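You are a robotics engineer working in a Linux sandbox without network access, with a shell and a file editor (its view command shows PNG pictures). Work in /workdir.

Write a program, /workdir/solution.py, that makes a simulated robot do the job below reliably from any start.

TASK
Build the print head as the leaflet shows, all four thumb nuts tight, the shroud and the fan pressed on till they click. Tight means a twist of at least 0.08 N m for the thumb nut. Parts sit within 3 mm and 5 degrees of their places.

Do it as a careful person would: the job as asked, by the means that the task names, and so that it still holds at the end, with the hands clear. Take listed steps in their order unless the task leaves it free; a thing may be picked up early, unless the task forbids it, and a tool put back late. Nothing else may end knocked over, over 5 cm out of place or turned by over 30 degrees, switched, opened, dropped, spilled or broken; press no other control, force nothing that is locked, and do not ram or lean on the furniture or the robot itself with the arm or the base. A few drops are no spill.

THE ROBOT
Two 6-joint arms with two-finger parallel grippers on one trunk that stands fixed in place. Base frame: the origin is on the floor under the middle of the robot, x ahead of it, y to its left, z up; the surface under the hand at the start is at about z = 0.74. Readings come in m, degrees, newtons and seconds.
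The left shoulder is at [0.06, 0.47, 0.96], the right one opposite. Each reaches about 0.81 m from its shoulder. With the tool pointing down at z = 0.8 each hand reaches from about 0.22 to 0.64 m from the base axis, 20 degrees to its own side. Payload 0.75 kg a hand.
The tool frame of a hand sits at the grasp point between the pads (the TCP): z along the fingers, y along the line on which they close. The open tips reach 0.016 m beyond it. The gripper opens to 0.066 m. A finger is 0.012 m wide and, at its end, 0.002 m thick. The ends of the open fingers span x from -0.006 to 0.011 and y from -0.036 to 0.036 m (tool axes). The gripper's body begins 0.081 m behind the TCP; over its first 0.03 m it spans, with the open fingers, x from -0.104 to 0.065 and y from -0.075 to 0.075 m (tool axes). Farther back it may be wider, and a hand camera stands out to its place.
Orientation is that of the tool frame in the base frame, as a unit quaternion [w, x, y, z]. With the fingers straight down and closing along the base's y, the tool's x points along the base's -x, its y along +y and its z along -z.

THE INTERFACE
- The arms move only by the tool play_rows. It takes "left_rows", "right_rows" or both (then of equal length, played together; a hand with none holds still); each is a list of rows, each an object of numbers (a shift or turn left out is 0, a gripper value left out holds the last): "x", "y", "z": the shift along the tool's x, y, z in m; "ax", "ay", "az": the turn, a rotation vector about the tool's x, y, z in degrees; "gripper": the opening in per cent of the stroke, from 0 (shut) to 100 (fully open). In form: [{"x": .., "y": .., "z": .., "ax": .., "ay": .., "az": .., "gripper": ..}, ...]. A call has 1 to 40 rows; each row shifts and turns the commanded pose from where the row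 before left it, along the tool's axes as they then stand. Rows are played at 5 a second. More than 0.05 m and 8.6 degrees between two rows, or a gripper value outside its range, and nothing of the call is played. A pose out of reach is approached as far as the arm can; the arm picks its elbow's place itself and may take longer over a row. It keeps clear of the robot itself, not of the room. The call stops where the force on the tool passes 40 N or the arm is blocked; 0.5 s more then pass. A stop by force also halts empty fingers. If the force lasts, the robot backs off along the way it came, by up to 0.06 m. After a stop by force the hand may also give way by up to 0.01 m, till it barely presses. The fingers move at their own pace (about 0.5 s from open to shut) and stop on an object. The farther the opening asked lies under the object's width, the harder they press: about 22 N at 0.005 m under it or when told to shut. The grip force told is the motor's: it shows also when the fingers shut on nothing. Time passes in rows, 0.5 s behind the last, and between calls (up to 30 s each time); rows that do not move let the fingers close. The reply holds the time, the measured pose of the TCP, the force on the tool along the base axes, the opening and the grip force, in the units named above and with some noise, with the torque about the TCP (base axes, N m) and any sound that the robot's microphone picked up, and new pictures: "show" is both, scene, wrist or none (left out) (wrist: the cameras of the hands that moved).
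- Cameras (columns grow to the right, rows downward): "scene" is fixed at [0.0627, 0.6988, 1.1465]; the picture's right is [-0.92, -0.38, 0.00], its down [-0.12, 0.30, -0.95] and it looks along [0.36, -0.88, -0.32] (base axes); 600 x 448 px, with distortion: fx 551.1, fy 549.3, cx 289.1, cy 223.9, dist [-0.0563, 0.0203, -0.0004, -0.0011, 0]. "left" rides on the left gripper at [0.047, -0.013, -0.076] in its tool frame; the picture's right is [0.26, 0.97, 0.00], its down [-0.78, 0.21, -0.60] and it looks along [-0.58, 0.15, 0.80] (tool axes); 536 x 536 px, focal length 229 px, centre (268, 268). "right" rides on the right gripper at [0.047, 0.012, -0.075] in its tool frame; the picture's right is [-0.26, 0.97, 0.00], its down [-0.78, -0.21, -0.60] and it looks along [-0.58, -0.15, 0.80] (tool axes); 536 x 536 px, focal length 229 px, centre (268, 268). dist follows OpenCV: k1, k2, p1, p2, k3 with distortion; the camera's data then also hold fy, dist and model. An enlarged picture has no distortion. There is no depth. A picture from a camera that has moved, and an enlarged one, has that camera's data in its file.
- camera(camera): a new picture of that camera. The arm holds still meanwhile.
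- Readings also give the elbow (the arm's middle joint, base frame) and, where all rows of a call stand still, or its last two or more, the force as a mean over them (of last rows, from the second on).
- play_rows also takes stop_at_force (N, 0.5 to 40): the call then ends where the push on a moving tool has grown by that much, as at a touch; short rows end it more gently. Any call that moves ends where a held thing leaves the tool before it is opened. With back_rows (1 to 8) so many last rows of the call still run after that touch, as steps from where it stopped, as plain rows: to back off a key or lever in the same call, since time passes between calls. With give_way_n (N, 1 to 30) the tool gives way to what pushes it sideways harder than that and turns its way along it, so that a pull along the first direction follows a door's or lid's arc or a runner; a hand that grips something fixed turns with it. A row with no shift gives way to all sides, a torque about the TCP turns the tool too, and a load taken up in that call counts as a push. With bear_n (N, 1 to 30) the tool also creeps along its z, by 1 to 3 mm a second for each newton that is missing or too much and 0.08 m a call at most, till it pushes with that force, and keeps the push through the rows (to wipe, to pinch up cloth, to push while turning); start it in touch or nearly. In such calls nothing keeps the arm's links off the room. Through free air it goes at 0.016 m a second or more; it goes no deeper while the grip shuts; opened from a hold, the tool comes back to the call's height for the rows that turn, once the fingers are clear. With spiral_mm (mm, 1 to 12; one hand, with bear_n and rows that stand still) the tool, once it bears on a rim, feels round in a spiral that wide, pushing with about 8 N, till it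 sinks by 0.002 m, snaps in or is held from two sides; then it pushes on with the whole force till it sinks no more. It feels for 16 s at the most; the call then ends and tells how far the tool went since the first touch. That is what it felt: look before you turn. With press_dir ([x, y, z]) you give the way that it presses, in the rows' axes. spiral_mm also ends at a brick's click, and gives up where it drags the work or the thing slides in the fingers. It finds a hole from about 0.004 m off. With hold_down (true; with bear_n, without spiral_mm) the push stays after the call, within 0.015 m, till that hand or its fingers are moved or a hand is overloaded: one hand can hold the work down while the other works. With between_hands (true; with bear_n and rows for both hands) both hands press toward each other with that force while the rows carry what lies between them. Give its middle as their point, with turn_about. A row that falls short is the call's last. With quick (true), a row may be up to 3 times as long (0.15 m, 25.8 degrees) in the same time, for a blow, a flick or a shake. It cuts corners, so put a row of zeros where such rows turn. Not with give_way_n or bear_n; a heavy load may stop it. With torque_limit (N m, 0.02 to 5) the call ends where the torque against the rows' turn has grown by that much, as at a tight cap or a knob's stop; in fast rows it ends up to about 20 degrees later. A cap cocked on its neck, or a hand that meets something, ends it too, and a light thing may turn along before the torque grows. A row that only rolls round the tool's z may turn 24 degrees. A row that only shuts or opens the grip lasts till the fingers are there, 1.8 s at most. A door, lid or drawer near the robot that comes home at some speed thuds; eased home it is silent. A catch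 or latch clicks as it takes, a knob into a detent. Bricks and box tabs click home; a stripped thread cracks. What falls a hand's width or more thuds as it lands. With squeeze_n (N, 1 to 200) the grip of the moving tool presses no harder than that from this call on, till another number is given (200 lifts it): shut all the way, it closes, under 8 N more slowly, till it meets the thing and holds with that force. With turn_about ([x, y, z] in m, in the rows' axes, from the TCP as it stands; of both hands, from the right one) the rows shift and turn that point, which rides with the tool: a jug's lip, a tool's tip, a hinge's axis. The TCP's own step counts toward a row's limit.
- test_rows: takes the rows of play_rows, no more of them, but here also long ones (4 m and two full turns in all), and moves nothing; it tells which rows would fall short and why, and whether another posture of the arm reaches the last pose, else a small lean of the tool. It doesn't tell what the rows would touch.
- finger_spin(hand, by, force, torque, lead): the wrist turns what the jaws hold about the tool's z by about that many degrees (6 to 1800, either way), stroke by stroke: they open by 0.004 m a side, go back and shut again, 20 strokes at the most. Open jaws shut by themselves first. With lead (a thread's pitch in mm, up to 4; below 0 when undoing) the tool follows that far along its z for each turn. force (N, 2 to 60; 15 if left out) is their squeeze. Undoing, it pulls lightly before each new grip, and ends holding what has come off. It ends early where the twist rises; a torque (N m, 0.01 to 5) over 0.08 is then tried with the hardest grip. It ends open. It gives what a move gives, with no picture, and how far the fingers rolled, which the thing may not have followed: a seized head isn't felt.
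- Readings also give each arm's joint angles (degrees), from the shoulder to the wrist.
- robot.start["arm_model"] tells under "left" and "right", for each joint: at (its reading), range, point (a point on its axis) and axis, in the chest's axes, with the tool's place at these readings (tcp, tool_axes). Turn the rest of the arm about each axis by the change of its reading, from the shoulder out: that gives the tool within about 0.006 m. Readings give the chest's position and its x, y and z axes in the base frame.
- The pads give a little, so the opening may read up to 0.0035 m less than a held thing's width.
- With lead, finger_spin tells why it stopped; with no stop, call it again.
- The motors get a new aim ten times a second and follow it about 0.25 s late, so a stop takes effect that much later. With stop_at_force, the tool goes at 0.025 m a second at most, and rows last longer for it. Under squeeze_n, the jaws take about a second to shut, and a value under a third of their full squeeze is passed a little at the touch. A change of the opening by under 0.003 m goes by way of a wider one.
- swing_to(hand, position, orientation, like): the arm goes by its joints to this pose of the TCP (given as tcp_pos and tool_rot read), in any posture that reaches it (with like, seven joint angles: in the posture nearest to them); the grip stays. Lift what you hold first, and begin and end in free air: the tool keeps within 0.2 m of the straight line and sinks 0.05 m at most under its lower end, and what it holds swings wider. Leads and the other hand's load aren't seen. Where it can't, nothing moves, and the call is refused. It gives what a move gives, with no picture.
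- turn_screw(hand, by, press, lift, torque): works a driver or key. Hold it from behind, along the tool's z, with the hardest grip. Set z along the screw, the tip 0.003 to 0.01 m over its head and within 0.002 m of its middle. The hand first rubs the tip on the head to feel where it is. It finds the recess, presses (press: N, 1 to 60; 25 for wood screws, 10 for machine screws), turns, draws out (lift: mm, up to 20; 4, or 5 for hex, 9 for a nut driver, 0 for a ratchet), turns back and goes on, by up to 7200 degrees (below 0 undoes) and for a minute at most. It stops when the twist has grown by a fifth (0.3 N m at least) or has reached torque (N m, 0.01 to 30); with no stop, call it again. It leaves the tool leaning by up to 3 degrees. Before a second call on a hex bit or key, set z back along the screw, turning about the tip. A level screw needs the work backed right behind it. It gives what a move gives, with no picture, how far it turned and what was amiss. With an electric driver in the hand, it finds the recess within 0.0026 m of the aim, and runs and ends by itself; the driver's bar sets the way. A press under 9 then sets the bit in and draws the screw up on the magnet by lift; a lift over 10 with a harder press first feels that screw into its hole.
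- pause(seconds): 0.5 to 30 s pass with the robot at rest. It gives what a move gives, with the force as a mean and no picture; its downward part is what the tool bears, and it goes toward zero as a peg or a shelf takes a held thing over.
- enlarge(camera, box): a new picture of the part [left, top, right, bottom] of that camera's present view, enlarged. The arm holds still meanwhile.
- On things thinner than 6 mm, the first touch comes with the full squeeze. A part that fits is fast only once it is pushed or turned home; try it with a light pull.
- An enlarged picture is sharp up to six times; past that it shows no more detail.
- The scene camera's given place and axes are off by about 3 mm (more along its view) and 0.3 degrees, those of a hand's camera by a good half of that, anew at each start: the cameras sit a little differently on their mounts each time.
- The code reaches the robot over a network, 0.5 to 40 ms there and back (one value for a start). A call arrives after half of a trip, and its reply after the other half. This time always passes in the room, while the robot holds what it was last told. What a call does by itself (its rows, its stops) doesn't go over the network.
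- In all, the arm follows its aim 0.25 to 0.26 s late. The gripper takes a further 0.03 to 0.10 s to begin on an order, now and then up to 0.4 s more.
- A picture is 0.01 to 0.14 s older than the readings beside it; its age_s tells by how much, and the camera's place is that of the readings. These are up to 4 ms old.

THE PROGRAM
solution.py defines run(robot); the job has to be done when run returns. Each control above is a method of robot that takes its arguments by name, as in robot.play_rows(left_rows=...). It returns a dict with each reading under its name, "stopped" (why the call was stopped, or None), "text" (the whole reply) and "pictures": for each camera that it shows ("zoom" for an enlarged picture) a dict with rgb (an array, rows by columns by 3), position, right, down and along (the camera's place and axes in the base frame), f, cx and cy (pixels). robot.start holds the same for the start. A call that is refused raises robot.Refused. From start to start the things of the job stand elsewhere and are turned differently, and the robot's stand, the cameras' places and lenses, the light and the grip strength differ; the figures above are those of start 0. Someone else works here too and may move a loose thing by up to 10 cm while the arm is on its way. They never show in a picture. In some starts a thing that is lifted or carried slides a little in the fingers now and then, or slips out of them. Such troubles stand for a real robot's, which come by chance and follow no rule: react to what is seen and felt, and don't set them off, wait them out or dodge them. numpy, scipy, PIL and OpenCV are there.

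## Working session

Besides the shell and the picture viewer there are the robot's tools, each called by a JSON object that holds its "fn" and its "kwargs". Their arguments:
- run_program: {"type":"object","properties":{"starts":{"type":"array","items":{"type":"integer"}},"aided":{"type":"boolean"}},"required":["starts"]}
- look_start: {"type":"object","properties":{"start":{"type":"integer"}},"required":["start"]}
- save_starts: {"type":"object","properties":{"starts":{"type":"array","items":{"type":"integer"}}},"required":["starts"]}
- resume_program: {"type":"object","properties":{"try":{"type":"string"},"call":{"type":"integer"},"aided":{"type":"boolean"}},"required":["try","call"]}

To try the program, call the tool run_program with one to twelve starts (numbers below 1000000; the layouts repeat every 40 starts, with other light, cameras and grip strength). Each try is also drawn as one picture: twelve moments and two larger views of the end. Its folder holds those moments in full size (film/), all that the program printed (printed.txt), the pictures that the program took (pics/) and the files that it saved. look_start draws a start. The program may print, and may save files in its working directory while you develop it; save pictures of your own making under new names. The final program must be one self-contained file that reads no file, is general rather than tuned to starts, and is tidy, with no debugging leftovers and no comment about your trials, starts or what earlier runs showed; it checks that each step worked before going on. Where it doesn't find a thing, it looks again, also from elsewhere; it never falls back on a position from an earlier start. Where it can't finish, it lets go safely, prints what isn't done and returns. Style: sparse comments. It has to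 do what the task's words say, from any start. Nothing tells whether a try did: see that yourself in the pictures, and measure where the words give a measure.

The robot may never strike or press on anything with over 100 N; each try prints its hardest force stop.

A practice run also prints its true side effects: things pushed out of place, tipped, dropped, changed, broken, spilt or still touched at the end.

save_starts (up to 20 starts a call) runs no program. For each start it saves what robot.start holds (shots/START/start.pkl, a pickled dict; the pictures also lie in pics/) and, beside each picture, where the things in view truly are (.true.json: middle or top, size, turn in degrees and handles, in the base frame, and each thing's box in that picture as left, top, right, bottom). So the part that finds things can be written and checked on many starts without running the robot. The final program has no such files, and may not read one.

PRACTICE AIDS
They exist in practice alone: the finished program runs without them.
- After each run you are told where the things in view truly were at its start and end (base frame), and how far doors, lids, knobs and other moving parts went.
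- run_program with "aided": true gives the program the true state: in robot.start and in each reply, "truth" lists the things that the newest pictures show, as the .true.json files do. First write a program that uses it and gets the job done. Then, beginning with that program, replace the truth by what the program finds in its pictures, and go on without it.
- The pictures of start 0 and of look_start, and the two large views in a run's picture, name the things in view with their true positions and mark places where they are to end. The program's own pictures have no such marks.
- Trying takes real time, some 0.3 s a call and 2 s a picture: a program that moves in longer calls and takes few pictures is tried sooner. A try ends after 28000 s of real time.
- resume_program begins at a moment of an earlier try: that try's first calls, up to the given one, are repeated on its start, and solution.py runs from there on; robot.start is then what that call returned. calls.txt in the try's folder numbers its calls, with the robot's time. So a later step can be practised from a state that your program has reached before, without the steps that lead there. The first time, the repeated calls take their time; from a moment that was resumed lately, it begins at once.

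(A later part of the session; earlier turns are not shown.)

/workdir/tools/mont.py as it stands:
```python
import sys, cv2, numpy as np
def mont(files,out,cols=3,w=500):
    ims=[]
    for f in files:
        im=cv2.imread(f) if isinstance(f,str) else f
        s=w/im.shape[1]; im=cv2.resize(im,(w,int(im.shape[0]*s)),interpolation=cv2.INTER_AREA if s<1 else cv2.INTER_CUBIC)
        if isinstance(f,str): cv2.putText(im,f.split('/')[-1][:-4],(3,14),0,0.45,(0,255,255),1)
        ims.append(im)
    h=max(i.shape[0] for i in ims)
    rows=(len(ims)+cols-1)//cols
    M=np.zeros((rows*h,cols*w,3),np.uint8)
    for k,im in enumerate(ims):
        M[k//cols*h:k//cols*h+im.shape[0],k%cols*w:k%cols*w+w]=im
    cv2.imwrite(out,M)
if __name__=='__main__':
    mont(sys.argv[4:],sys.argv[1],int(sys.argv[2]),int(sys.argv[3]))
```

```bash
cd /workdir; cat runs/004_start0/printed.txt | cut -c1-200 | head -90; ls runs/004_start0/pics
```

```text
 [0, 0, 0] (0, 0, 0) t 0.7 err mm [0.  0.1 0.1] deg [-0.34  0.46  0.11] F [-2.8, -2.2, -2.5] [0.12, -0.2, -0.01] None real 0.84
 [0, 0, 0] (0, 0, 0) t 1.4 err mm [0.1 0.1 0.2] deg [-0.34  0.46  0.11] F [-2.5, -1.3, -2.0] [0.1, -0.16, 0.02] None real 0.66
clock: 1.4
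left_tcp_pos: [0.2867, 0.0435, 1.0511]
left_tool_rot: [-0.004, 0.001, 1.0, 0.007]
left_force: [2.5, -4.4, 3.5]
left_mean force: [2.31, -5.06, 2.77]
left_ft_torque: [0.2, 0.04, 0.0]
left_grip_width: 0.066
left_gripper_force: 0.1
left_joint angles: [62.0, 27.4, 0.0, 52.7, 0.1, 100.9, 61.9]
left_elbow: [0.1501, 0.3021, 1.1991]
right_tcp_pos: [0.4083, -0.3045, 1.0292]
right_tool_rot: [-0.004, -0.001, 1.0, -0.003]
right_force: [-2.5, -1.3, -2.0]
right_mean force: [-3.17, -1.28, -2.06]
right_ft_torque: [0.1, -0.16, 0.02]
right_grip_width: 0.066
right_gripper_force: 0.1
right_joint angles: [25.4, 5.6, 0.0, 89.0, 0.0, 86.0, 25.3]
right_elbow: [0.1399, -0.432, 1.2529]
right joints allow a turn about the tool's z of: [150.0, -200.0]
chest position: [0.0, 0.0001, 0.9601]
chest axes: [[1.0, 0.0, 0.0], [0.0, 1.0, 0.0], [0.0, 0.0, 1.0]]
 [0, 0.15, -0.15] (0, 0, 0) t 3.9 err mm [-1.4 -5.1  3.7] deg [-0.69  0.57  0.11] F [-6.6, -5.6, 0.7] [-0.18, 0.24, 0.0] None real 2.20
 [0, 0, 0] (0, 0, 0) t 4.6 err mm [-1.3 -4.4  3.3] deg [-0.57  0.46  0.11] F [-5.8, -5.4, 0.6] [-0.11, 0.2, -0.02] None real 0.59
 [0, 0, 0] (0, 0, 0) t 6.1 err mm [-1.1 -4.   3.3] deg [-0.57  0.46  0.11] F [-4.4, -5.5, 0.4] [-0.14, 0.22, 0.0] None real 1.00
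enl 1.8489406108856201
 [0.001 0.    0.   ] (0, 0, 0) t 6.8 err mm [-2.  -3.9  2.8] deg [-0.57  0.46  0.11] F [-6.6, -6.7, 0.4] [-0.13, 0.19, 0.01] None real 0.67
 [0.001 0.    0.   ] (0, 0, 0) t 7.5 err mm [-1.8 -2.6  3.3] deg [-0.46  0.34  0.11] F [-6.7, -6.6, 0.5] [0.05, 0.02, 0.01] None real 0.64
 [0.001 0.    0.   ] (0, 0, 0) t 8.2 err mm [-2.5 -2.3  2.8] deg [-0.46  0.34  0.11] F [-8.0, -7.5, -0.2] [0.04, 0.05, -0.01] None real 0.69
 [0.001 0.    0.   ] (0, 0, 0) t 8.9 err mm [-1.5 -0.8  3.4] deg [-0.34  0.23  0.11] F [-7.7, -7.6, -0.3] [0.19, -0.15, -0.05] None real 0.74
 [0.001 0.    0.   ] (0, 0, 0) t 9.7 err mm [-1.8  0.1  2.7] deg [-0.34  0.23  0.11] F [-8.1, -7.0, -0.7] [0.21, -0.13, -0.02] None real 0.67
 [0.001 0.    0.   ] (0, 0, 0) t 10.3 err mm [-2.6  0.2  2.8] deg [-0.34  0.23  0.11] F [-6.4, -6.3, -0.1] [0.2, -0.16, 0.0] None real 0.72
 [-0.001  0.     0.   ] (0, 0, 0) t 11.1 err mm [-1.5  0.2  2.8] deg [-0.34  0.11  0.11] F [-4.5, -3.9, 1.1] [0.02, 0.04, -0.01] None real 0.67
 [-0.001  0.     0.   ] (0, 0, 0) t 11.8 err mm [-0.5  0.2  2.7] deg [-0.34  0.23  0.11] F [-1.3, -1.0, 1.7] [0.09, 0.03, -0.04] None real 0.69
 [-0.001  0.     0.   ] (0, 0, 0) t 12.5 err mm [ 0.2 -0.1  2.3] deg [-0.46  0.23  0.11] F [2.4, 1.9, 3.1] [-0.04, 0.11, 0.02] None real 1.41
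 [-0.001  0.     0.   ] (0, 0, 0) t 13.2 err mm [ 1.  -0.5  2. ] deg [-0.46  0.34  0.11] F [2.4, 1.9, 2.6] [-0.09, 0.24, -0.04] None real 0.70
 [-0.001  0.     0.   ] (0, 0, 0) t 13.9 err mm [ 1.3 -0.9  0.7] deg [-0.46  0.34  0.11] F [4.2, 2.3, 2.7] [-0.14, 0.24, 0.01] None real 0.74
 [-0.001  0.     0.   ] (0, 0, 0) t 14.6 err mm [ 1.5 -0.9 -0.1] deg [-0.57  0.34  0.11] F [3.0, 2.8, 1.9] [-0.14, 0.26, -0.01] None real 0.71
 [0.    0.001 0.   ] (0, 0, 0) t 15.3 err mm [ 0.6 -2.5 -0.5] deg [-0.69  0.46  0.11] F [2.3, 1.5, 0.8] [-0.12, 0.16, -0.01] None real 0.68
 [0.    0.001 0.   ] (0, 0, 0) t 16.0 err mm [ 0.1 -2.4 -0.6] deg [-0.69  0.46  0.11] F [-2.0, -2.2, 1.1] [0.0, 0.08, 0.0] None real 0.55
 [0.    0.001 0.   ] (0, 0, 0) t 16.7 err mm [-0.1 -3.1 -0.6] deg [-0.69  0.46  0.11] F [-1.8, -2.4, -0.6] [0.03, 0.07, 0.0] None real 0.70
 [0.    0.001 0.   ] (0, 0, 0) t 17.4 err mm [-1.  -3.1 -0.4] deg [-0.57  0.46  0.11] F [-4.9, -6.0, -0.5] [0.08, -0.04, 0.03] None real 0.79
 [0.    0.001 0.   ] (0, 0, 0) t 18.1 err mm [-0.7 -3.3  0.1] deg [-0.57  0.34  0.11] F [-6.4, -7.4, -1.3] [0.14, -0.12, 0.01] None real 1.41
 [0.    0.001 0.   ] (0, 0, 0) t 18.8 err mm [-0.4 -3.   1.3] deg [-0.46  0.23  0.11] F [-6.9, -6.6, -1.3] [0.2, -0.14, 0.02] None real 0.69
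 [ 0.    -0.001  0.   ] (0, 0, 0) t 19.5 err mm [-0.4 -2.   1.4] deg [-0.46  0.34  0.11] F [-5.9, -6.3, -0.7] [0.2, -0.14, 0.03] None real 0.68
 [ 0.    -0.001  0.   ] (0, 0, 0) t 20.2 err mm [-0.4 -0.9  1.4] deg [-0.46  0.34  0.11] F [0.7, 0.0, 1.2] [0.0, 0.09, 0.0] None real 0.63
 [ 0.    -0.001  0.   ] (0, 0, 0) t 20.9 err mm [-0.5 -0.   1.3] deg [-0.46  0.34  0.11] F [1.3, 1.5, 0.5] [-0.05, 0.11, 0.01] None real 0.74
 [ 0.    -0.001  0.   ] (0, 0, 0) t 21.6 err mm [-0.6  0.9  1.1] deg [-0.46  0.34  0.11] F [2.2, 2.4, 1.1] [0.01, 0.06, -0.02] None real 0.64
 [ 0.    -0.001  0.   ] (0, 0, 0) t 22.3 err mm [-0.2  0.9  0.3] deg [-0.57  0.46  0.  ] F [3.0, 3.1, 1.3] [-0.04, 0.11, -0.02] None real 0.70
 [ 0.    -0.001  0.   ] (0, 0, 0) t 23.0 err mm [-0.6  0.3 -0.8] deg [-0.69  0.57  0.  ] F [2.8, 4.0, 1.4] [-0.2, 0.23, -0.06] None real 0.60
 [0.    0.    0.001] (0, 0, 0) t 23.7 err mm [-1.1 -0.3 -2.6] deg [-0.8   0.57  0.  ] F [3.9, 4.4, 1.4] [-0.06, 0.14, -0.05] None real 1.34
 [0.    0.    0.001] (0, 0, 0) t 24.4 err mm [-1.1 -0.4 -3.6] deg [-0.8   0.69  0.  ] F [1.8, 1.9, 0.7] [-0.01, 0.07, -0.04] None real 0.63
 [0.    0.    0.001] (0, 0, 0) t 25.1 err mm [-1.2 -0.4 -4.7] deg [-0.8   0.69  0.  ] F [1.9, 1.7, -0.3] [0.11, -0.12, -0.05] None real 0.51
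 [0.    0.    0.001] (0, 0, 0) t 25.8 err mm [-1.3 -0.6 -5.6] deg [-0.92  0.69  0.  ] F [1.4, 1.2, -1.2] [0.21, -0.15, -0.05] None real 0.52
 [0.    0.    0.001] (0, 0, 0) t 26.5 err mm [-1.6 -1.2 -6.6] deg [-1.03  0.8   0.  ] F [1.4, 1.4, -1.6] [0.2, -0.21, 0.0] None real 0.47
 [0.    0.    0.001] (0, 0, 0) t 27.2 err mm [-2.2 -1.4 -7.5] deg [-1.15  1.03  0.  ] F [-2.3, -1.9, -3.1] [0.17, -0.17, -0.01] None real 0.48
 [ 0.     0.    -0.001] (0, 0, 0) t 27.9 err mm [-2.1 -1.4 -6.4] deg [-1.15  1.03  0.  ] F [0.9, 2.4, -0.4] [0.05, 0.01, -0.02] None real 0.54
 [ 0.     0.    -0.001] (0, 0, 0) t 28.6 err mm [-2.1 -1.4 -5.3] deg [-1.15  0.92  0.  ] F [-0.1, -0.1, -1.2] [0.0, 0.06, -0.01] None real 0.51
 [ 0.     0.    -0.001] (0, 0, 0) t 29.3 err mm [-1.9 -1.4 -4.2] deg [-1.15  0.92  0.  ] F [-1.2, -0.3, -0.8] [-0.07, 0.11, -0.02] None real 1.11
 [ 0.     0.    -0.001] (0, 0, 0) t 30.0 err mm [-1.8 -1.3 -3.1] deg [-1.15  0.92  0.  ] F [0.3, -0.2, 0.1] [-0.14, 0.19, -0.04] None real 0.47
 [ 0.     0.    -0.001] (0, 0, 0) t 30.7 err mm [-1.4 -0.8 -2.1] deg [-0.92  0.69  0.  ] F [1.7, 2.4, 0.3] [-0.15, 0.15, -0.01] None real 0.49
 [ 0.     0.    -0.001] (0, 0, 0) t 31.4 err mm [-1.2 -0.7 -1.1] deg [-0.92  0.69  0.  ] F [1.0, 0.8, 1.5] [-0.13, 0.21, -0.03] None real 0.50
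 [0, 0, 0] [0, 0, 90] t 34.3 err mm [-0.8 -0.5 -2.3] deg [-0.65  0.49 -0.16] F [-1.6, -1.0, -1.2] [0.14, -0.22, -0.02] None real 1.83
 [0, 0, 0] [0, 0, -130] t 38.4 err mm [-1.2 -1.  -3.4] deg [-0.6   0.7   0.38] F [3.7, 3.4, 0.8] [-0.16, 0.16, 0.03] None real 3.95
cam 0.8535614013671875
clock: 39.6
left_tcp_pos: [0.2869, 0.0436, 1.0511]
left_tool_rot: [-0.004, 0.0, 1.0, 0.006]
left_force: [0.1, 0.2, -0.4]
left_mean force: [-0.38, 0.24, -0.16]
left_ft_torque: [0.06, 0.03, 0.0]
left_grip_width: 0.066
left_gripper_force: 0.1
left_joint angles: [61.9, 27.3, 0.0, 52.8, 0.1, 100.8, 61.9]
left_elbow: [0.1501, 0.3021, 1.1991]
right_tcp_pos: [0.407, -0.1556, 0.8755]
right_tool_rot: [-0.003, 0.34, 0.941, -0.006]
right_force: [4.2, 4.2, 0.5]
right_mean force: [4.36, 3.65, 0.88]
right_ft_torque: [-0.14, 0.2, -0.01]
right_grip_width: 0.0
right_gripper_force: 16.0
right_joint angles: [42.2, 28.6, 0.0, 84.9, 0.0, 67.3, 81.9]
right_elbow: [0.205, -0.3381, 1.195]
right joints allow a turn about the tool's z of: [90.0, -250.0]
chest position: [0.0, 0.0001, 0.9601]
chest axes: [[1.0, 0.0, 0.0], [0.0, 1.0, 0.0], [0.0, 0.0, 1.0]]
{'stopped': None, 'text': 'right hand would fall short: row 1 (row 1: joint 2 at its end (1 is at the shoulder); short by 0.196 m and 0.0 degrees; no clear posture reaches the last pose from here)', '
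000_left.json
000_left.png
000_right.json
000_right.png
000_scene.json
000_scene.png
007_zoom.json
007_zoom.png
050_zoom.json
050_zoom.png
052_zoom.json
052_zoom.png
053_right.json
053_right.png
054_right.json
054_right.png
056_zoom.json
056_zoom.png
```

```bash
cd /workdir; P=runs/004_start0/pics; python3 tools/mont.py view/a.png 3 560 $P/007_zoom.png $P/050_zoom.png $P/052_zoom.png $P/053_right.png $P/054_right.png $P/056_zoom.png
```

```text
(no output)
```

View /workdir/view/a.png

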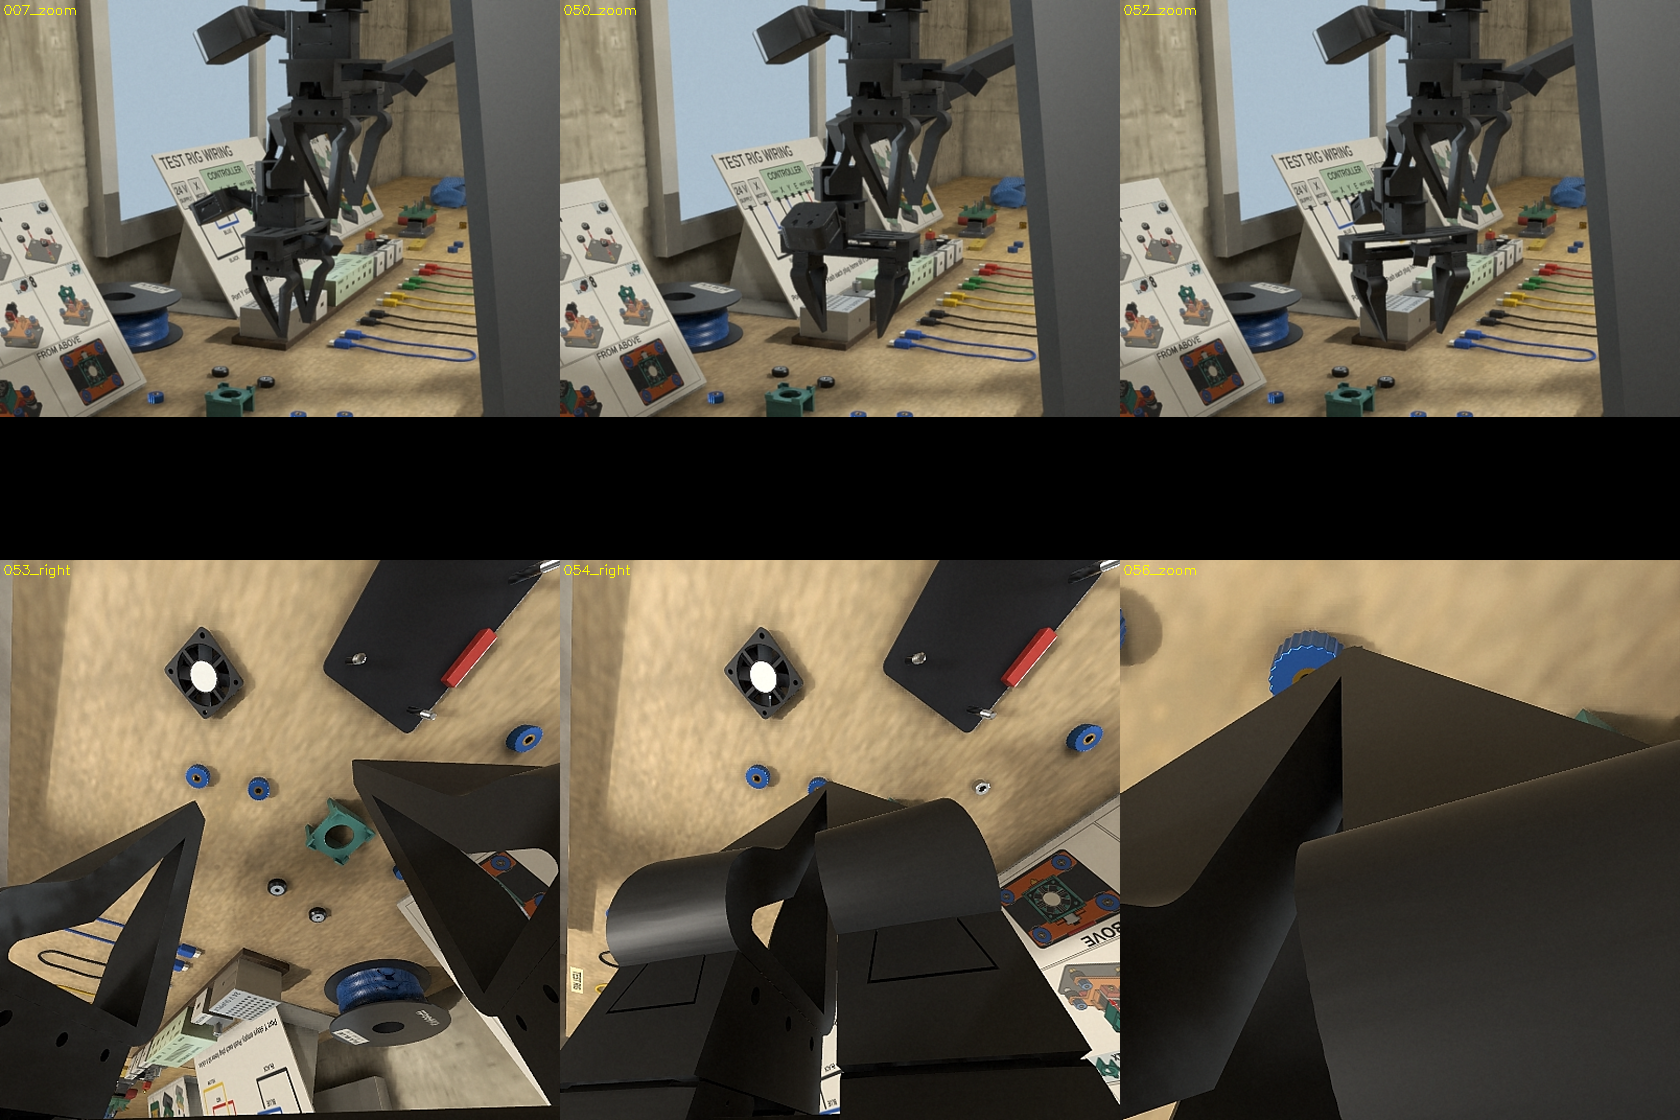

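```bash
cd /workdir; df -h . | tail -1; pip list 2>/dev/null | head -30; mkdir -p src; cat > src/kin.py <<'EOF'
import numpy as np
from scipy.spatial.transform import Rotation


def rot(v):
    v = np.asarray(v, float)
    a = np.sqrt(v @ v)
    if a < 1e-12:
        return np.eye(3)
    x, y, z = v / a
    K = np.array([[0, -z, y], [z, 0, -x], [-y, x, 0]])
    return np.eye(3) + np.sin(a) * K + (1 - np.cos(a)) * K @ K


def rotvec(R):
    return Rotation.from_matrix(R).as_rotvec()


def frame(p=(0, 0, 0), R=None):
    T = np.eye(4)
    T[:3, 3] = p
    if R is not None:
        T[:3, :3] = R
    return T


def inv(T):
    return frame(-T[:3, :3].T @ T[:3, 3], T[:3, :3].T)


def apply(T, pts):
    return np.asarray(pts, float) @ T[:3, :3].T + T[:3, 3]


def gap(A, B):
    return np.r_[A[:3, 3] - B[:3, 3], rotvec(A[:3, :3] @ B[:3, :3].T)]


class Chain:
    def __init__(self, start, side):
        m = start['arm_model'][side]
        self.used = [0, 1, 3, 4, 5, 6]
        chest = np.array(start['chest position'])
        self.q0 = np.radians(m['at'])[self.used]
        self.limits = np.radians(m['range'])[self.used]
        self.points = np.array(m['point'])[self.used] + chest
        self.axes = np.array(m['axis'])[self.used]
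        self.axes /= np.linalg.norm(self.axes, axis=1)[:, None]
        self.home = frame(m['tcp'] + chest, Rotation.from_matrix(np.array(m['tool_axes']).T).as_matrix())

    def links(self, q):
        T, points, axes = np.eye(4), [], []
        for p, a, d in zip(self.points, self.axes, q - self.q0):
            points.append(apply(T, p))
            axes.append(T[:3, :3] @ a)
            R = rot(a * d)
            T = T @ frame(p - R @ p, R)
        return T @ self.home, np.array(points), np.array(axes)

    def fk(self, q):
        return self.links(q)[0]

    def jacobian(self, q):
        T, points, axes = self.links(q)
        return T, np.vstack([np.cross(axes, T[:3, 3] - points).T, axes.T])

    def ik(self, goal, q):
        q = q.copy()
        for _ in range(40):
            T, J = self.jacobian(q)
            e = gap(goal, T)
            if np.abs(e).max() < 1e-6:
                break
            step = np.linalg.solve(J.T @ J + 1e-6 * np.eye(6), J.T @ e)
            q += step * min(1, 0.3 / np.abs(step).max())
        return q
EOF
cat > exp1.py <<'EOF'

import pickle, cv2
def tool(yaw,tilt=0.):
    return rot([0,0,yaw])@rot([0,-tilt,0])@np.diag([-1.,1,-1])
def run(robot):
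    log=[]; rng=np.random.default_rng(1)
    cmd={}
    ch={h:Chain(robot.start,h) for h in('left','right')}
    def swing(h,T):
        x,y,z,w=Rotation.from_matrix(T[:3,:3]).as_quat()
        r=robot.swing_to(hand=h,position=T[:3,3].tolist(),orientation=[w,x,y,z]); cmd[h]=T; rec(h,r,'swing')
    def rec(h,r,tag):
        d={k:v for k,v in r.items() if k not in('pictures','text')}
        d.update(h=h,cmd=cmd[h],tag=tag)
        if h in r.get('pictures',{}):
            p=dict(r['pictures'][h]); cv2.imwrite('c%03d.png'%len(log),p.pop('rgb')[...,::-1]); d['pic']=p; d['file']='c%03d.png'%len(log)
        log.append(d)
    def move(h,T,tag,**kw):
        A=cmd[h]; e=gap(T,A)
        n=int(max(np.linalg.norm(e[:3])/0.03,np.linalg.norm(e[3:])/0.13))+1
        rows=[];P=A
        for i in range(1,n+1):
            Q=frame(A[:3,3]+e[:3]*i/n,rot(e[3:]*i/n)@A[:3,:3]); D=inv(P)@Q; P=Q
            rows.append(dict(zip(('x','y','z','ax','ay','az'),np.r_[D[:3,3],np.degrees(rotvec(D[:3,:3]))].tolist())))
        rows.append({'x':0})
        r=robot.play_rows(**{h+'_rows':rows},**kw); cmd[h]=T; rec(h,r,tag)
        if r['stopped']: print(r['stopped'])
    for h,s in(('left',1),('right',-1)): swing(h,frame([0.33,0.42*s,0.98],tool(0)))
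    for h,s in(('left',1),('right',-1)):
        S=np.array([0.06,0.47*s])
        for i in range(22):
            while True:
                p=np.array([rng.uniform(.28,.54),s*rng.uniform(-.08,.25),rng.uniform(.84,.93)])
                r=np.linalg.norm(p[:2]-S)
                if r<.66: break
            az=np.arctan2(*(p[:2]-S)[::-1])
            tilt=np.arcsin(max(0,(r-.57)/.2))
            R=tool(az,tilt)@rot([0,0,rng.uniform(-1.8,1.8) if i%2 else rng.uniform(-.3,.3)])
            T=frame(p,R)
            move(h,T,'big',show='wrist')
            if i%4==0:
                q=ch[h].ik(T,np.radians(log[-1][h+'_joint angles'])[ch[h].used])
                for sg in(1,-1):
                    move(h,ch[h].fk(q+sg*np.radians([2,-2,2,3,3,3])),'off')
                    move(h,T,'back%d'%sg,show='wrist')
        move(h,frame([0.33,0.42*s,0.98],tool(0)),'park')
    pickle.dump((robot.start,log),open('log.pkl','wb'))
EOF
cat src/kin.py exp1.py > solution.py
```

```text
/dev/vda        252G  1.5G   80G   2% /
```

{"fn": "run_program", "kwargs": {"starts": [0,5,12], "aided": true}}

```text
start 0: the program ran to its end; ended at 171 s after 96 calls; force stops 0; side effects: none; picture: runs/005_start0/film.png
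truly, at the start (base frame, m): carriage plate middle [0.445, -0.043, 0.76], turned -86.0 degrees; round spacer middle [0.537, -0.117, 0.744], turned 172.0 degrees; carriage wheel middle [0.318, -0.034, 0.745], turned -101.0 degrees; round spacer middle [0.305, 0.084, 0.744], turned -10.0 degrees; carriage wheel middle [0.33, 0.032, 0.745], turned 40.0 degrees; hex spacer middle [0.445, 0.201, 0.744], turned -169.0 degrees; carriage wheel middle [0.573, -0.312, 0.745], turned 93.0 degrees; hex spacer middle [0.364, -0.03, 0.744], turned -70.0 degrees; carriage wheel middle [0.499, -0.299, 0.745], turned 24.0 degrees; hot end mount middle [0.551, 0.09, 0.753], turned -101.0 degrees; hot end middle [0.369, 0.099, 0.751], turned -56.0 degrees; thumb nut middle [0.571, -0.043, 0.745], turned 142.0 degrees; thumb nut middle [0.605, -0.195, 0.745], turned 30.0 degrees; thumb nut middle [0.362, -0.221, 0.745], turned 172.0 degrees; thumb nut middle [0.414, -0.201, 0.745], turned -3.0 degrees; fan shroud middle [0.499, -0.192, 0.755], turned 91.0 degrees
truly, at the end (base frame, m): carriage plate middle [0.445, -0.043, 0.76], turned -86.0 degrees; round spacer middle [0.537, -0.117, 0.744], turned 172.0 degrees; carriage wheel middle [0.318, -0.034, 0.745], turned -101.0 degrees; round spacer middle [0.305, 0.084, 0.744], turned -10.0 degrees; carriage wheel middle [0.33, 0.032, 0.745], turned 40.0 degrees; hex spacer middle [0.445, 0.201, 0.744], turned -169.0 degrees; carriage wheel middle [0.573, -0.312, 0.745], turned 93.0 degrees; hex spacer middle [0.364, -0.03, 0.744], turned -70.0 degrees; carriage wheel middle [0.499, -0.299, 0.745], turned 24.0 degrees; hot end mount middle [0.551, 0.09, 0.753], turned -101.0 degrees; hot end middle [0.369, 0.099, 0.751], turned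 -56.0 degrees; thumb nut middle [0.571, -0.043, 0.745], turned 142.0 degrees; thumb nut middle [0.605, -0.195, 0.745], turned 30.0 degrees; thumb nut middle [0.362, -0.221, 0.745], turned 172.0 degrees; thumb nut middle [0.414, -0.201, 0.745], turned -3.0 degrees; fan shroud middle [0.499, -0.192, 0.755], turned 91.0 degrees

start 5: the program ran to its end; ended at 173 s after 96 calls; force stops 0; side effects: none; picture: runs/005_start5/film.png
truly, at the start (base frame, m): carriage plate middle [0.456, -0.006, 0.76], turned -90.0 degrees; round spacer middle [0.273, 0.013, 0.744], turned -120.0 degrees; carriage wheel middle [0.462, -0.232, 0.745], turned 89.0 degrees; round spacer middle [0.553, 0.092, 0.744], turned 62.0 degrees; carriage wheel middle [0.356, -0.127, 0.745], turned -111.0 degrees; hex spacer middle [0.531, 0.041, 0.744], turned 51.0 degrees; carriage wheel middle [0.437, -0.142, 0.745], turned 63.0 degrees; hex spacer middle [0.292, 0.245, 0.744], turned 126.0 degrees; carriage wheel middle [0.634, 0.059, 0.745], turned -95.0 degrees; hot end mount middle [0.441, 0.182, 0.753], turned -11.0 degrees; hot end middle [0.596, -0.018, 0.751], turned 57.0 degrees; thumb nut middle [0.451, -0.093, 0.745], turned -162.0 degrees; thumb nut middle [0.501, -0.098, 0.745], turned -3.0 degrees; thumb nut middle [0.365, -0.06, 0.745], turned -23.0 degrees; thumb nut middle [0.588, 0.058, 0.745], turned 7.0 degrees; fan shroud middle [0.541, -0.196, 0.755], turned 159.0 degrees
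truly, at the end (base frame, m): carriage plate middle [0.456, -0.006, 0.76], turned -90.0 degrees; round spacer middle [0.273, 0.013, 0.744], turned -120.0 degrees; carriage wheel middle [0.462, -0.232, 0.745], turned 89.0 degrees; round spacer middle [0.553, 0.092, 0.744], turned 62.0 degrees; carriage wheel middle [0.356, -0.127, 0.745], turned -111.0 degrees; hex spacer middle [0.531, 0.041, 0.744], turned 51.0 degrees; carriage wheel middle [0.437, -0.142, 0.745], turned 63.0 degrees; hex spacer middle [0.292, 0.245, 0.744], turned 126.0 degrees; carriage wheel middle [0.634, 0.059, 0.745], turned -95.0 degrees; hot end mount middle [0.441, 0.182, 0.753], turned -11.0 degrees; hot end middle [0.596, -0.018, 0.751], turned 57.0 degrees; thumb nut middle [0.451, -0.093, 0.745], turned -162.0 degrees; thumb nut middle [0.501, -0.098, 0.745], turned -3.0 degrees; thumb nut middle [0.365, -0.06, 0.745], turned -23.0 degrees; thumb nut middle [0.588, 0.058, 0.745], turned 7.0 degrees; fan shroud middle [0.541, -0.196, 0.755], turned 159.0 degrees

start 12: the program ran to its end; ended at 173 s after 96 calls; force stops 0; side effects: none; picture: runs/005_start12/film.png
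truly, at the start (base frame, m): carriage plate middle [0.518, -0.06, 0.76], turned 14.0 degrees; round spacer middle [0.381, 0.252, 0.744], turned 173.0 degrees; carriage wheel middle [0.376, 0.123, 0.745], turned 83.0 degrees; round spacer middle [0.45, 0.09, 0.744], turned 50.0 degrees; carriage wheel middle [0.589, -0.148, 0.745], turned 156.0 degrees; hex spacer middle [0.44, 0.237, 0.744], turned 122.0 degrees; carriage wheel middle [0.357, -0.086, 0.745], turned -73.0 degrees; hex spacer middle [0.392, -0.038, 0.744], turned 155.0 degrees; carriage wheel middle [0.291, 0.198, 0.745], turned 12.0 degrees; hot end mount middle [0.582, 0.243, 0.753], turned -45.0 degrees; hot end middle [0.451, 0.153, 0.751], turned 19.0 degrees; thumb nut middle [0.391, 0.182, 0.745], turned -151.0 degrees; thumb nut middle [0.382, -0.163, 0.745], turned -164.0 degrees; thumb nut middle [0.33, 0.098, 0.745], turned -140.0 degrees; thumb nut middle [0.509, -0.15, 0.745], turned -14.0 degrees; fan shroud middle [0.561, 0.118, 0.755], turned -147.0 degrees
truly, at the end (base frame, m): carriage plate middle [0.518, -0.06, 0.76], turned 14.0 degrees; round spacer middle [0.381, 0.252, 0.744], turned 173.0 degrees; carriage wheel middle [0.376, 0.123, 0.745], turned 83.0 degrees; round spacer middle [0.45, 0.09, 0.744], turned 50.0 degrees; carriage wheel middle [0.589, -0.148, 0.745], turned 156.0 degrees; hex spacer middle [0.44, 0.237, 0.744], turned 122.0 degrees; carriage wheel middle [0.357, -0.086, 0.745], turned -73.0 degrees; hex spacer middle [0.392, -0.038, 0.744], turned 155.0 degrees; carriage wheel middle [0.291, 0.198, 0.745], turned 12.0 degrees; hot end mount middle [0.582, 0.243, 0.753], turned -45.0 degrees; hot end middle [0.451, 0.153, 0.751], turned 19.0 degrees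; thumb nut middle [0.391, 0.182, 0.745], turned -151.0 degrees; thumb nut middle [0.382, -0.163, 0.745], turned -164.0 degrees; thumb nut middle [0.33, 0.098, 0.745], turned -140.0 degrees; thumb nut middle [0.509, -0.15, 0.745], turned -14.0 degrees; fan shroud middle [0.561, 0.118, 0.755], turned -147.0 degrees
```

```bash
cd /workdir; ls runs; ls runs/005_start0 | head -20
```

```text
002_start0
003_start0
004_start0
005_start0
005_start12
005_start5
c002.png
c004.png
c006.png
c007.png
c008.png
c009.png
c010.png
c012.png
c014.png
c015.png
c016.png
c017.png
c018.png
c020.png
c022.png
c023.png
c024.png
c025.png
c026.png
c028.png
```

```bash
cd /workdir; cat > tools/an1.py <<'EOF'
import sys,pickle; sys.path.insert(0,'src')
from kin import *
np.set_printoptions(precision=2,suppress=True,linewidth=200)
for s in (0,5,12):
    start,log=pickle.load(open(f'runs/005_start{s}/log.pkl','rb'))
    for h in('left','right'):
        c=Chain(start,h); prev=None; D=[];S=[];E=[]
        for d in log:
            if d['h']!=h: continue
            q=np.radians(d[h+'_joint angles'])[c.used]
            w,x,y,z=d[h+'_tool_rot']; T=frame(d[h+'_tcp_pos'],Rotation.from_quat([x,y,z,w]).as_matrix())
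            E.append(gap(T,c.fk(q)))
            qr=c.ik(T,q); qc=c.ik(d['cmd'],q)
            if prev is not None:
                D.append(np.degrees(qc-qr)); S.append(np.sign(qc-prev)*(np.abs(qc-prev)>0.02))
                if s==0 and h=='left' and len(D)<16: print(d['tag'],np.degrees(qc-prev),D[-1],d[h+'_force'])
            prev=qc
        D=np.array(D);S=np.array(S)
        print(s,h,'fk err',np.abs(E).max(0)*1000)
        print('  + ',np.array([D[S[:,j]>0,j].mean() for j in range(6)]),np.array([D[S[:,j]>0,j].std() for j in range(6)]))
        print('  - ',np.array([D[S[:,j]<0,j].mean() for j in range(6)]),np.array([D[S[:,j]<0,j].std() for j in range(6)]))
EOF
python3 tools/an1.py; P=runs/005_start5; python3 tools/mont.py view/a.png 4 400 $P/c002.png $P/c007.png $P/c008.png $P/c009.png $P/c010.png $P/c015.png $P/c016.png $P/c017.png
```

```text
big [ 23.3   36.51 -20.79  -0.02 -15.72 -25.91] [-0.04 -0.16 -0.68  0.04 -0.32 -0.51] [-8.5, 5.3, 2.0]
off [ 2. -2.  2.  3.  3.  3.] [ 0.14 -2.09  0.15  0.12  0.41  0.27] [7.9, -5.9, -3.5]
back1 [-2.  2. -2. -3. -3. -3.] [-0.2  -0.2  -0.77 -0.13 -0.41 -0.22] [-7.7, 5.0, 1.6]
off [-2.  2. -2. -3. -3. -3.] [-0.39 -0.14 -1.08  0.19 -0.14 -0.47] [-8.0, 4.6, 1.9]
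back-1 [ 2. -2.  2.  3.  3.  3.] [ 0.01 -2.02 -0.33  0.21  0.58 -0.25] [7.2, -4.5, -3.7]
big [ 19.92  10.73 -31.03   0.03  20.3   34.13] [-0.02 -0.7  -0.44  0.27 -0.05  0.08] [-8.0, 12.2, -2.5]
big [  2.42  17.32 -26.99  -0.02 -14.34 -20.03] [ 0.07 -0.62 -0.47  0.03 -0.68 -0.39] [-10.8, 15.6, -0.5]
big [-12.67 -30.03  58.07   0.01  -4.04  10.9 ] [-0.35 -2.19 -0.24  0.06  0.48  0.07] [7.9, -6.9, -1.5]
big [ 15.09  12.27 -19.04  -0.     6.77  -1.42] [ 0.16 -0.09 -1.22  0.    0.48 -0.34] [-5.5, 11.2, -1.3]
off [ 2. -2.  2.  3.  3.  3.] [ 0.2  -1.95 -0.12  0.23  0.54  0.26] [4.9, -8.8, -2.7]
back1 [-2.  2. -2. -3. -3. -3.] [-0.17 -0.41 -0.75  0.04 -0.24 -0.37] [-6.2, 8.8, 1.0]
off [-2.  2. -2. -3. -3. -3.] [-0.09 -0.68 -0.44 -0.08 -0.39 -0.13] [-6.6, 9.3, 1.0]
back-1 [ 2. -2.  2.  3.  3.  3.] [ 0.24 -2.63  0.53  0.1   0.13  0.63] [7.2, -9.2, -2.8]
big [ -10.78   17.96  -37.     -0.06    5.18 -107.31] [-0.25 -0.54 -0.82  0.31  0.02 -0.33] [-11.6, 12.9, -1.5]
big [-14.31  -2.46   2.59   0.06  13.73 106.81] [-0.17 -1.9  -0.81  0.23  0.05  0.24] [-8.2, 4.9, -3.2]
0 left fk err [0.69 0.75 0.69 2.61 2.85 2.56]
  +  [ 0.1  -0.33 -0.36  0.18  0.37  0.3 ] [0.12 0.34 0.67 0.12 0.45 0.2 ]
  -  [-0.15 -2.09 -0.9  -0.04 -0.15 -0.15] [0.11 0.38 0.65 0.12 0.41 0.2 ]
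0 right fk err [0.72 0.83 0.73 2.6  2.35 2.32]
  +  [ 0.12 -0.37 -0.23  0.26  0.44  0.06] [0.13 0.24 0.38 0.17 0.28 0.19]
  -  [-0.14 -2.34 -0.86 -0.12 -0.   -0.44] [0.12 0.29 0.4  0.1  0.31 0.22]
5 left fk err [0.79 0.66 0.77 2.73 2.83 2.47]
  +  [ 0.13 -0.23 -0.18  0.2   0.38  0.27] [0.09 0.18 0.31 0.07 0.29 0.21]
  -  [-0.21 -2.17 -1.02 -0.05 -0.13 -0.13] [0.07 0.34 0.41 0.13 0.28 0.19]
5 right fk err [0.78 0.64 0.77 2.75 2.66 1.79]
  +  [ 0.14 -0.32 -0.21  0.35  0.46 -0.03] [0.08 0.22 0.27 0.15 0.23 0.16]
  -  [-0.14 -2.33 -0.89 -0.08 -0.14 -0.3 ] [0.08 0.4  0.38 0.16 0.3  0.15]
12 left fk err [0.71 0.56 1.05 3.03 2.7  2.3 ]
  +  [ 0.14 -0.32 -0.19  0.23  0.32  0.31] [0.16 0.31 0.53 0.13 0.37 0.25]
  -  [-0.2  -2.13 -1.   -0.11 -0.1  -0.14] [0.22 0.43 0.75 0.13 0.43 0.21]
12 right fk err [0.8  0.88 0.96 2.87 2.15 2.33]
  +  [ 0.14 -0.28 -0.07  0.2   0.29  0.03] [0.14 0.31 0.45 0.09 0.34 0.21]
  -  [-0.12 -2.31 -0.99 -0.13 -0.07 -0.37] [0.16 0.52 0.6  0.12 0.39 0.22]
```

View /workdir/view/a.png

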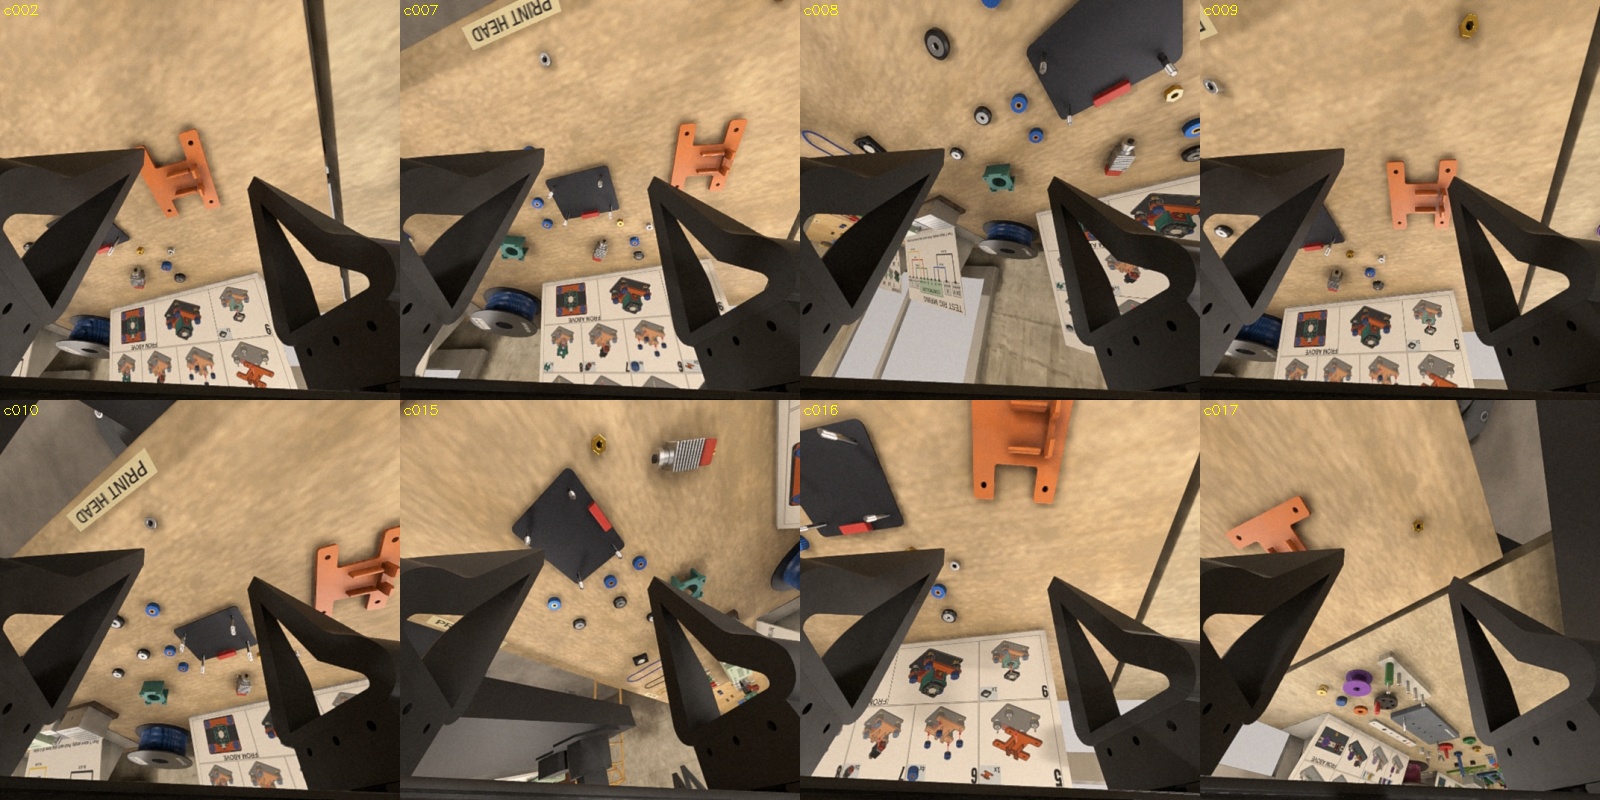

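```bash
cd /workdir; python3 - <<'EOF'
s=open('exp1.py').read()
i=s.index("    for h,s in(('left',1),('right',-1)): swing")
s=s[:i]+'''    def zoom(h,P,half,tag):
        c=[d for d in log if d['h']==h and 'pic' in d and d['pic']['f']<300][-1]['pic']
        v=np.array(P)-c['position']; u=np.array([v@c['right'],v@c['down']])/(v@c['along'])*c['f']+268
        u=np.clip(u,half,536-half)
        r=robot.enlarge(camera=h,box=[int(u[0]-half),int(u[1]-half),int(u[0]+half),int(u[1]+half)])
        r['pictures'][h]=r['pictures']['zoom']; r={**log[-1],**r}; r.pop('pic',None); rec(h,r,tag)
    for h,s in(('left',1),('right',-1)): swing(h,frame([0.33,0.42*s,0.98],tool(0)))
    jobs={'left':[('mount',[.551,.09,.75],100),('hotend',[.369,.099,.75],90),('round',[.305,.084,.745],60),('hex',[.445,.201,.745],60)],
          'right':[('plate',[.445,-.043,.755],130),('shroud',[.499,-.192,.755],75),('nut',[.414,-.201,.745],60),('wheel',[.499,-.299,.745],60),('fan',[.33,-.125,.745],80)]}
    for h,s in(('left',1),('right',-1)):
        S=np.array([0.06,0.47*s])
        move(h,frame([0.36,0.3*s,0.85],tool(0)),'pre')
        for g in (75,50,25,0,100):
            rec(h,robot.play_rows(**{h+'_rows':[dict(gripper=g)]*3},show='wrist'),'finger%d'%g)
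            if g in(100,25):
                r=robot.enlarge(camera=h,box=[168,150,368,350]); r['pictures'][h]=r['pictures']['zoom']; r={**log[-1],**r}; r.pop('pic',None); rec(h,r,'fingerzoom%d'%g)
        for name,P,half in jobs[h]:
            P=np.array(P); az=np.arctan2(*(P[:2]-S)[::-1])
            for roll in (-2.2,-.8,.8,2.2):
                R0=tool(az)@rot([0,0,roll])
                p=P+[0,0,0.075 if name in('plate','mount') else 0.06]-R0[:,0]*0.0
                r=np.linalg.norm(p[:2]-S)
                R=tool(az,np.arcsin(max(0,(r-.58)/.2)))@rot([0,0,roll])
                if roll==-2.2: move(h,frame(p+[0,0,.03],R),'pre')
                move(h,frame(p,R),name,show='wrist')
                zoom(h,P,half,name+'_z')
            move(h,frame(p+[0,0,.03],tool(az,np.arcsin(max(0,(r-.58)/.2)))),'pre')
        move(h,frame([0.33,0.42*s,0.98],tool(0)),'park')
    pickle.dump((robot.start,log),open('log.pkl','wb'))
'''
open('exp2.py','w').write(s)
EOF
cat src/kin.py exp2.py > solution.py; python3 - <<'EOF'
import json,numpy as np
c=json.load(open('/workdir/runs/003_start0/pics/016_zoom.json'))
d=np.array(c['along'])+np.array(c['right'])*(216-c['cx'])/c['f']+np.array(c['down'])*(206-c['cy'])/c['f']
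p=np.array(c['position']); print(p+d*(0.75-p[2])/d[2])
EOF
```

```text
[ 0.34351293 -0.15216197  0.75      ]
```

{"fn": "run_program", "kwargs": {"starts": [0]}}

```text
start 0: the program ran to its end; ended at 195 s after 110 calls; force stops 0; side effects: none; picture: runs/006_start0/film.png
truly, at the start (base frame, m): carriage plate middle [0.445, -0.043, 0.76], turned -86.0 degrees; round spacer middle [0.537, -0.117, 0.744], turned 172.0 degrees; carriage wheel middle [0.318, -0.034, 0.745], turned -101.0 degrees; round spacer middle [0.305, 0.084, 0.744], turned -10.0 degrees; carriage wheel middle [0.33, 0.032, 0.745], turned 40.0 degrees; hex spacer middle [0.445, 0.201, 0.744], turned -169.0 degrees; carriage wheel middle [0.573, -0.312, 0.745], turned 93.0 degrees; hex spacer middle [0.364, -0.03, 0.744], turned -70.0 degrees; carriage wheel middle [0.499, -0.299, 0.745], turned 24.0 degrees; hot end mount middle [0.551, 0.09, 0.753], turned -101.0 degrees; hot end middle [0.369, 0.099, 0.751], turned -56.0 degrees; thumb nut middle [0.571, -0.043, 0.745], turned 142.0 degrees; thumb nut middle [0.605, -0.195, 0.745], turned 30.0 degrees; thumb nut middle [0.362, -0.221, 0.745], turned 172.0 degrees; thumb nut middle [0.414, -0.201, 0.745], turned -3.0 degrees; fan shroud middle [0.499, -0.192, 0.755], turned 91.0 degrees
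truly, at the end (base frame, m): carriage plate middle [0.445, -0.043, 0.76], turned -86.0 degrees; round spacer middle [0.537, -0.117, 0.744], turned 172.0 degrees; carriage wheel middle [0.318, -0.034, 0.745], turned -101.0 degrees; round spacer middle [0.305, 0.084, 0.744], turned -10.0 degrees; carriage wheel middle [0.33, 0.032, 0.745], turned 40.0 degrees; hex spacer middle [0.445, 0.201, 0.744], turned -169.0 degrees; carriage wheel middle [0.573, -0.312, 0.745], turned 93.0 degrees; hex spacer middle [0.364, -0.03, 0.744], turned -70.0 degrees; carriage wheel middle [0.499, -0.299, 0.745], turned 24.0 degrees; hot end mount middle [0.551, 0.09, 0.753], turned -101.0 degrees; hot end middle [0.369, 0.099, 0.751], turned -56.0 degrees; thumb nut middle [0.571, -0.043, 0.745], turned 142.0 degrees; thumb nut middle [0.605, -0.195, 0.745], turned 30.0 degrees; thumb nut middle [0.362, -0.221, 0.745], turned 172.0 degrees; thumb nut middle [0.414, -0.201, 0.745], turned -3.0 degrees; fan shroud middle [0.499, -0.192, 0.755], turned 91.0 degrees
```

```bash
cd /workdir; python3 - <<'EOF'
import pickle,sys
sys.path.insert(0,'tools')
from mont import mont
start,log=pickle.load(open('runs/006_start0/log.pkl','rb'))
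by={}
for d in log:
    if 'file' in d: by.setdefault((d['h'],d['tag']),[]).append(d['file'][1:4])
print(by)
f=lambda k:['runs/006_start0/c%s.png'%n for n in by[k]]
mont(f(('left','mount_z'))+f(('left','hotend_z'))+f(('right','shroud_z')),'view/a.png',4,450)
EOF
```

```text
{('left', 'finger75'): ['003'], ('left', 'finger50'): ['004'], ('left', 'finger25'): ['005'], ('left', 'fingerzoom25'): ['006'], ('left', 'finger0'): ['007'], ('left', 'finger100'): ['008'], ('left', 'fingerzoom100'): ['009'], ('left', 'mount'): ['011', '013', '015', '017'], ('left', 'mount_z'): ['012', '014', '016', '018'], ('left', 'hotend'): ['021', '023', '025', '027'], ('left', 'hotend_z'): ['022', '024', '026', '028'], ('left', 'round'): ['031', '033', '035', '037'], ('left', 'round_z'): ['032', '034', '036', '038'], ('left', 'hex'): ['041', '043', '045', '047'], ('left', 'hex_z'): ['042', '044', '046', '048'], ('right', 'finger75'): ['052'], ('right', 'finger50'): ['053'], ('right', 'finger25'): ['054'], ('right', 'fingerzoom25'): ['055'], ('right', 'finger0'): ['056'], ('right', 'finger100'): ['057'], ('right', 'fingerzoom100'): ['058'], ('right', 'plate'): ['060', '062', '064', '066'], ('right', 'plate_z'): ['061', '063', '065', '067'], ('right', 'shroud'): ['070', '072', '074', '076'], ('right', 'shroud_z'): ['071', '073', '075', '077'], ('right', 'nut'): ['080', '082', '084', '086'], ('right', 'nut_z'): ['081', '083', '085', '087'], ('right', 'wheel'): ['090', '092', '094', '096'], ('right', 'wheel_z'): ['091', '093', '095', '097'], ('right', 'fan'): ['100', '102', '104', '106'], ('right', 'fan_z'): ['101', '103', '105', '107']}
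```

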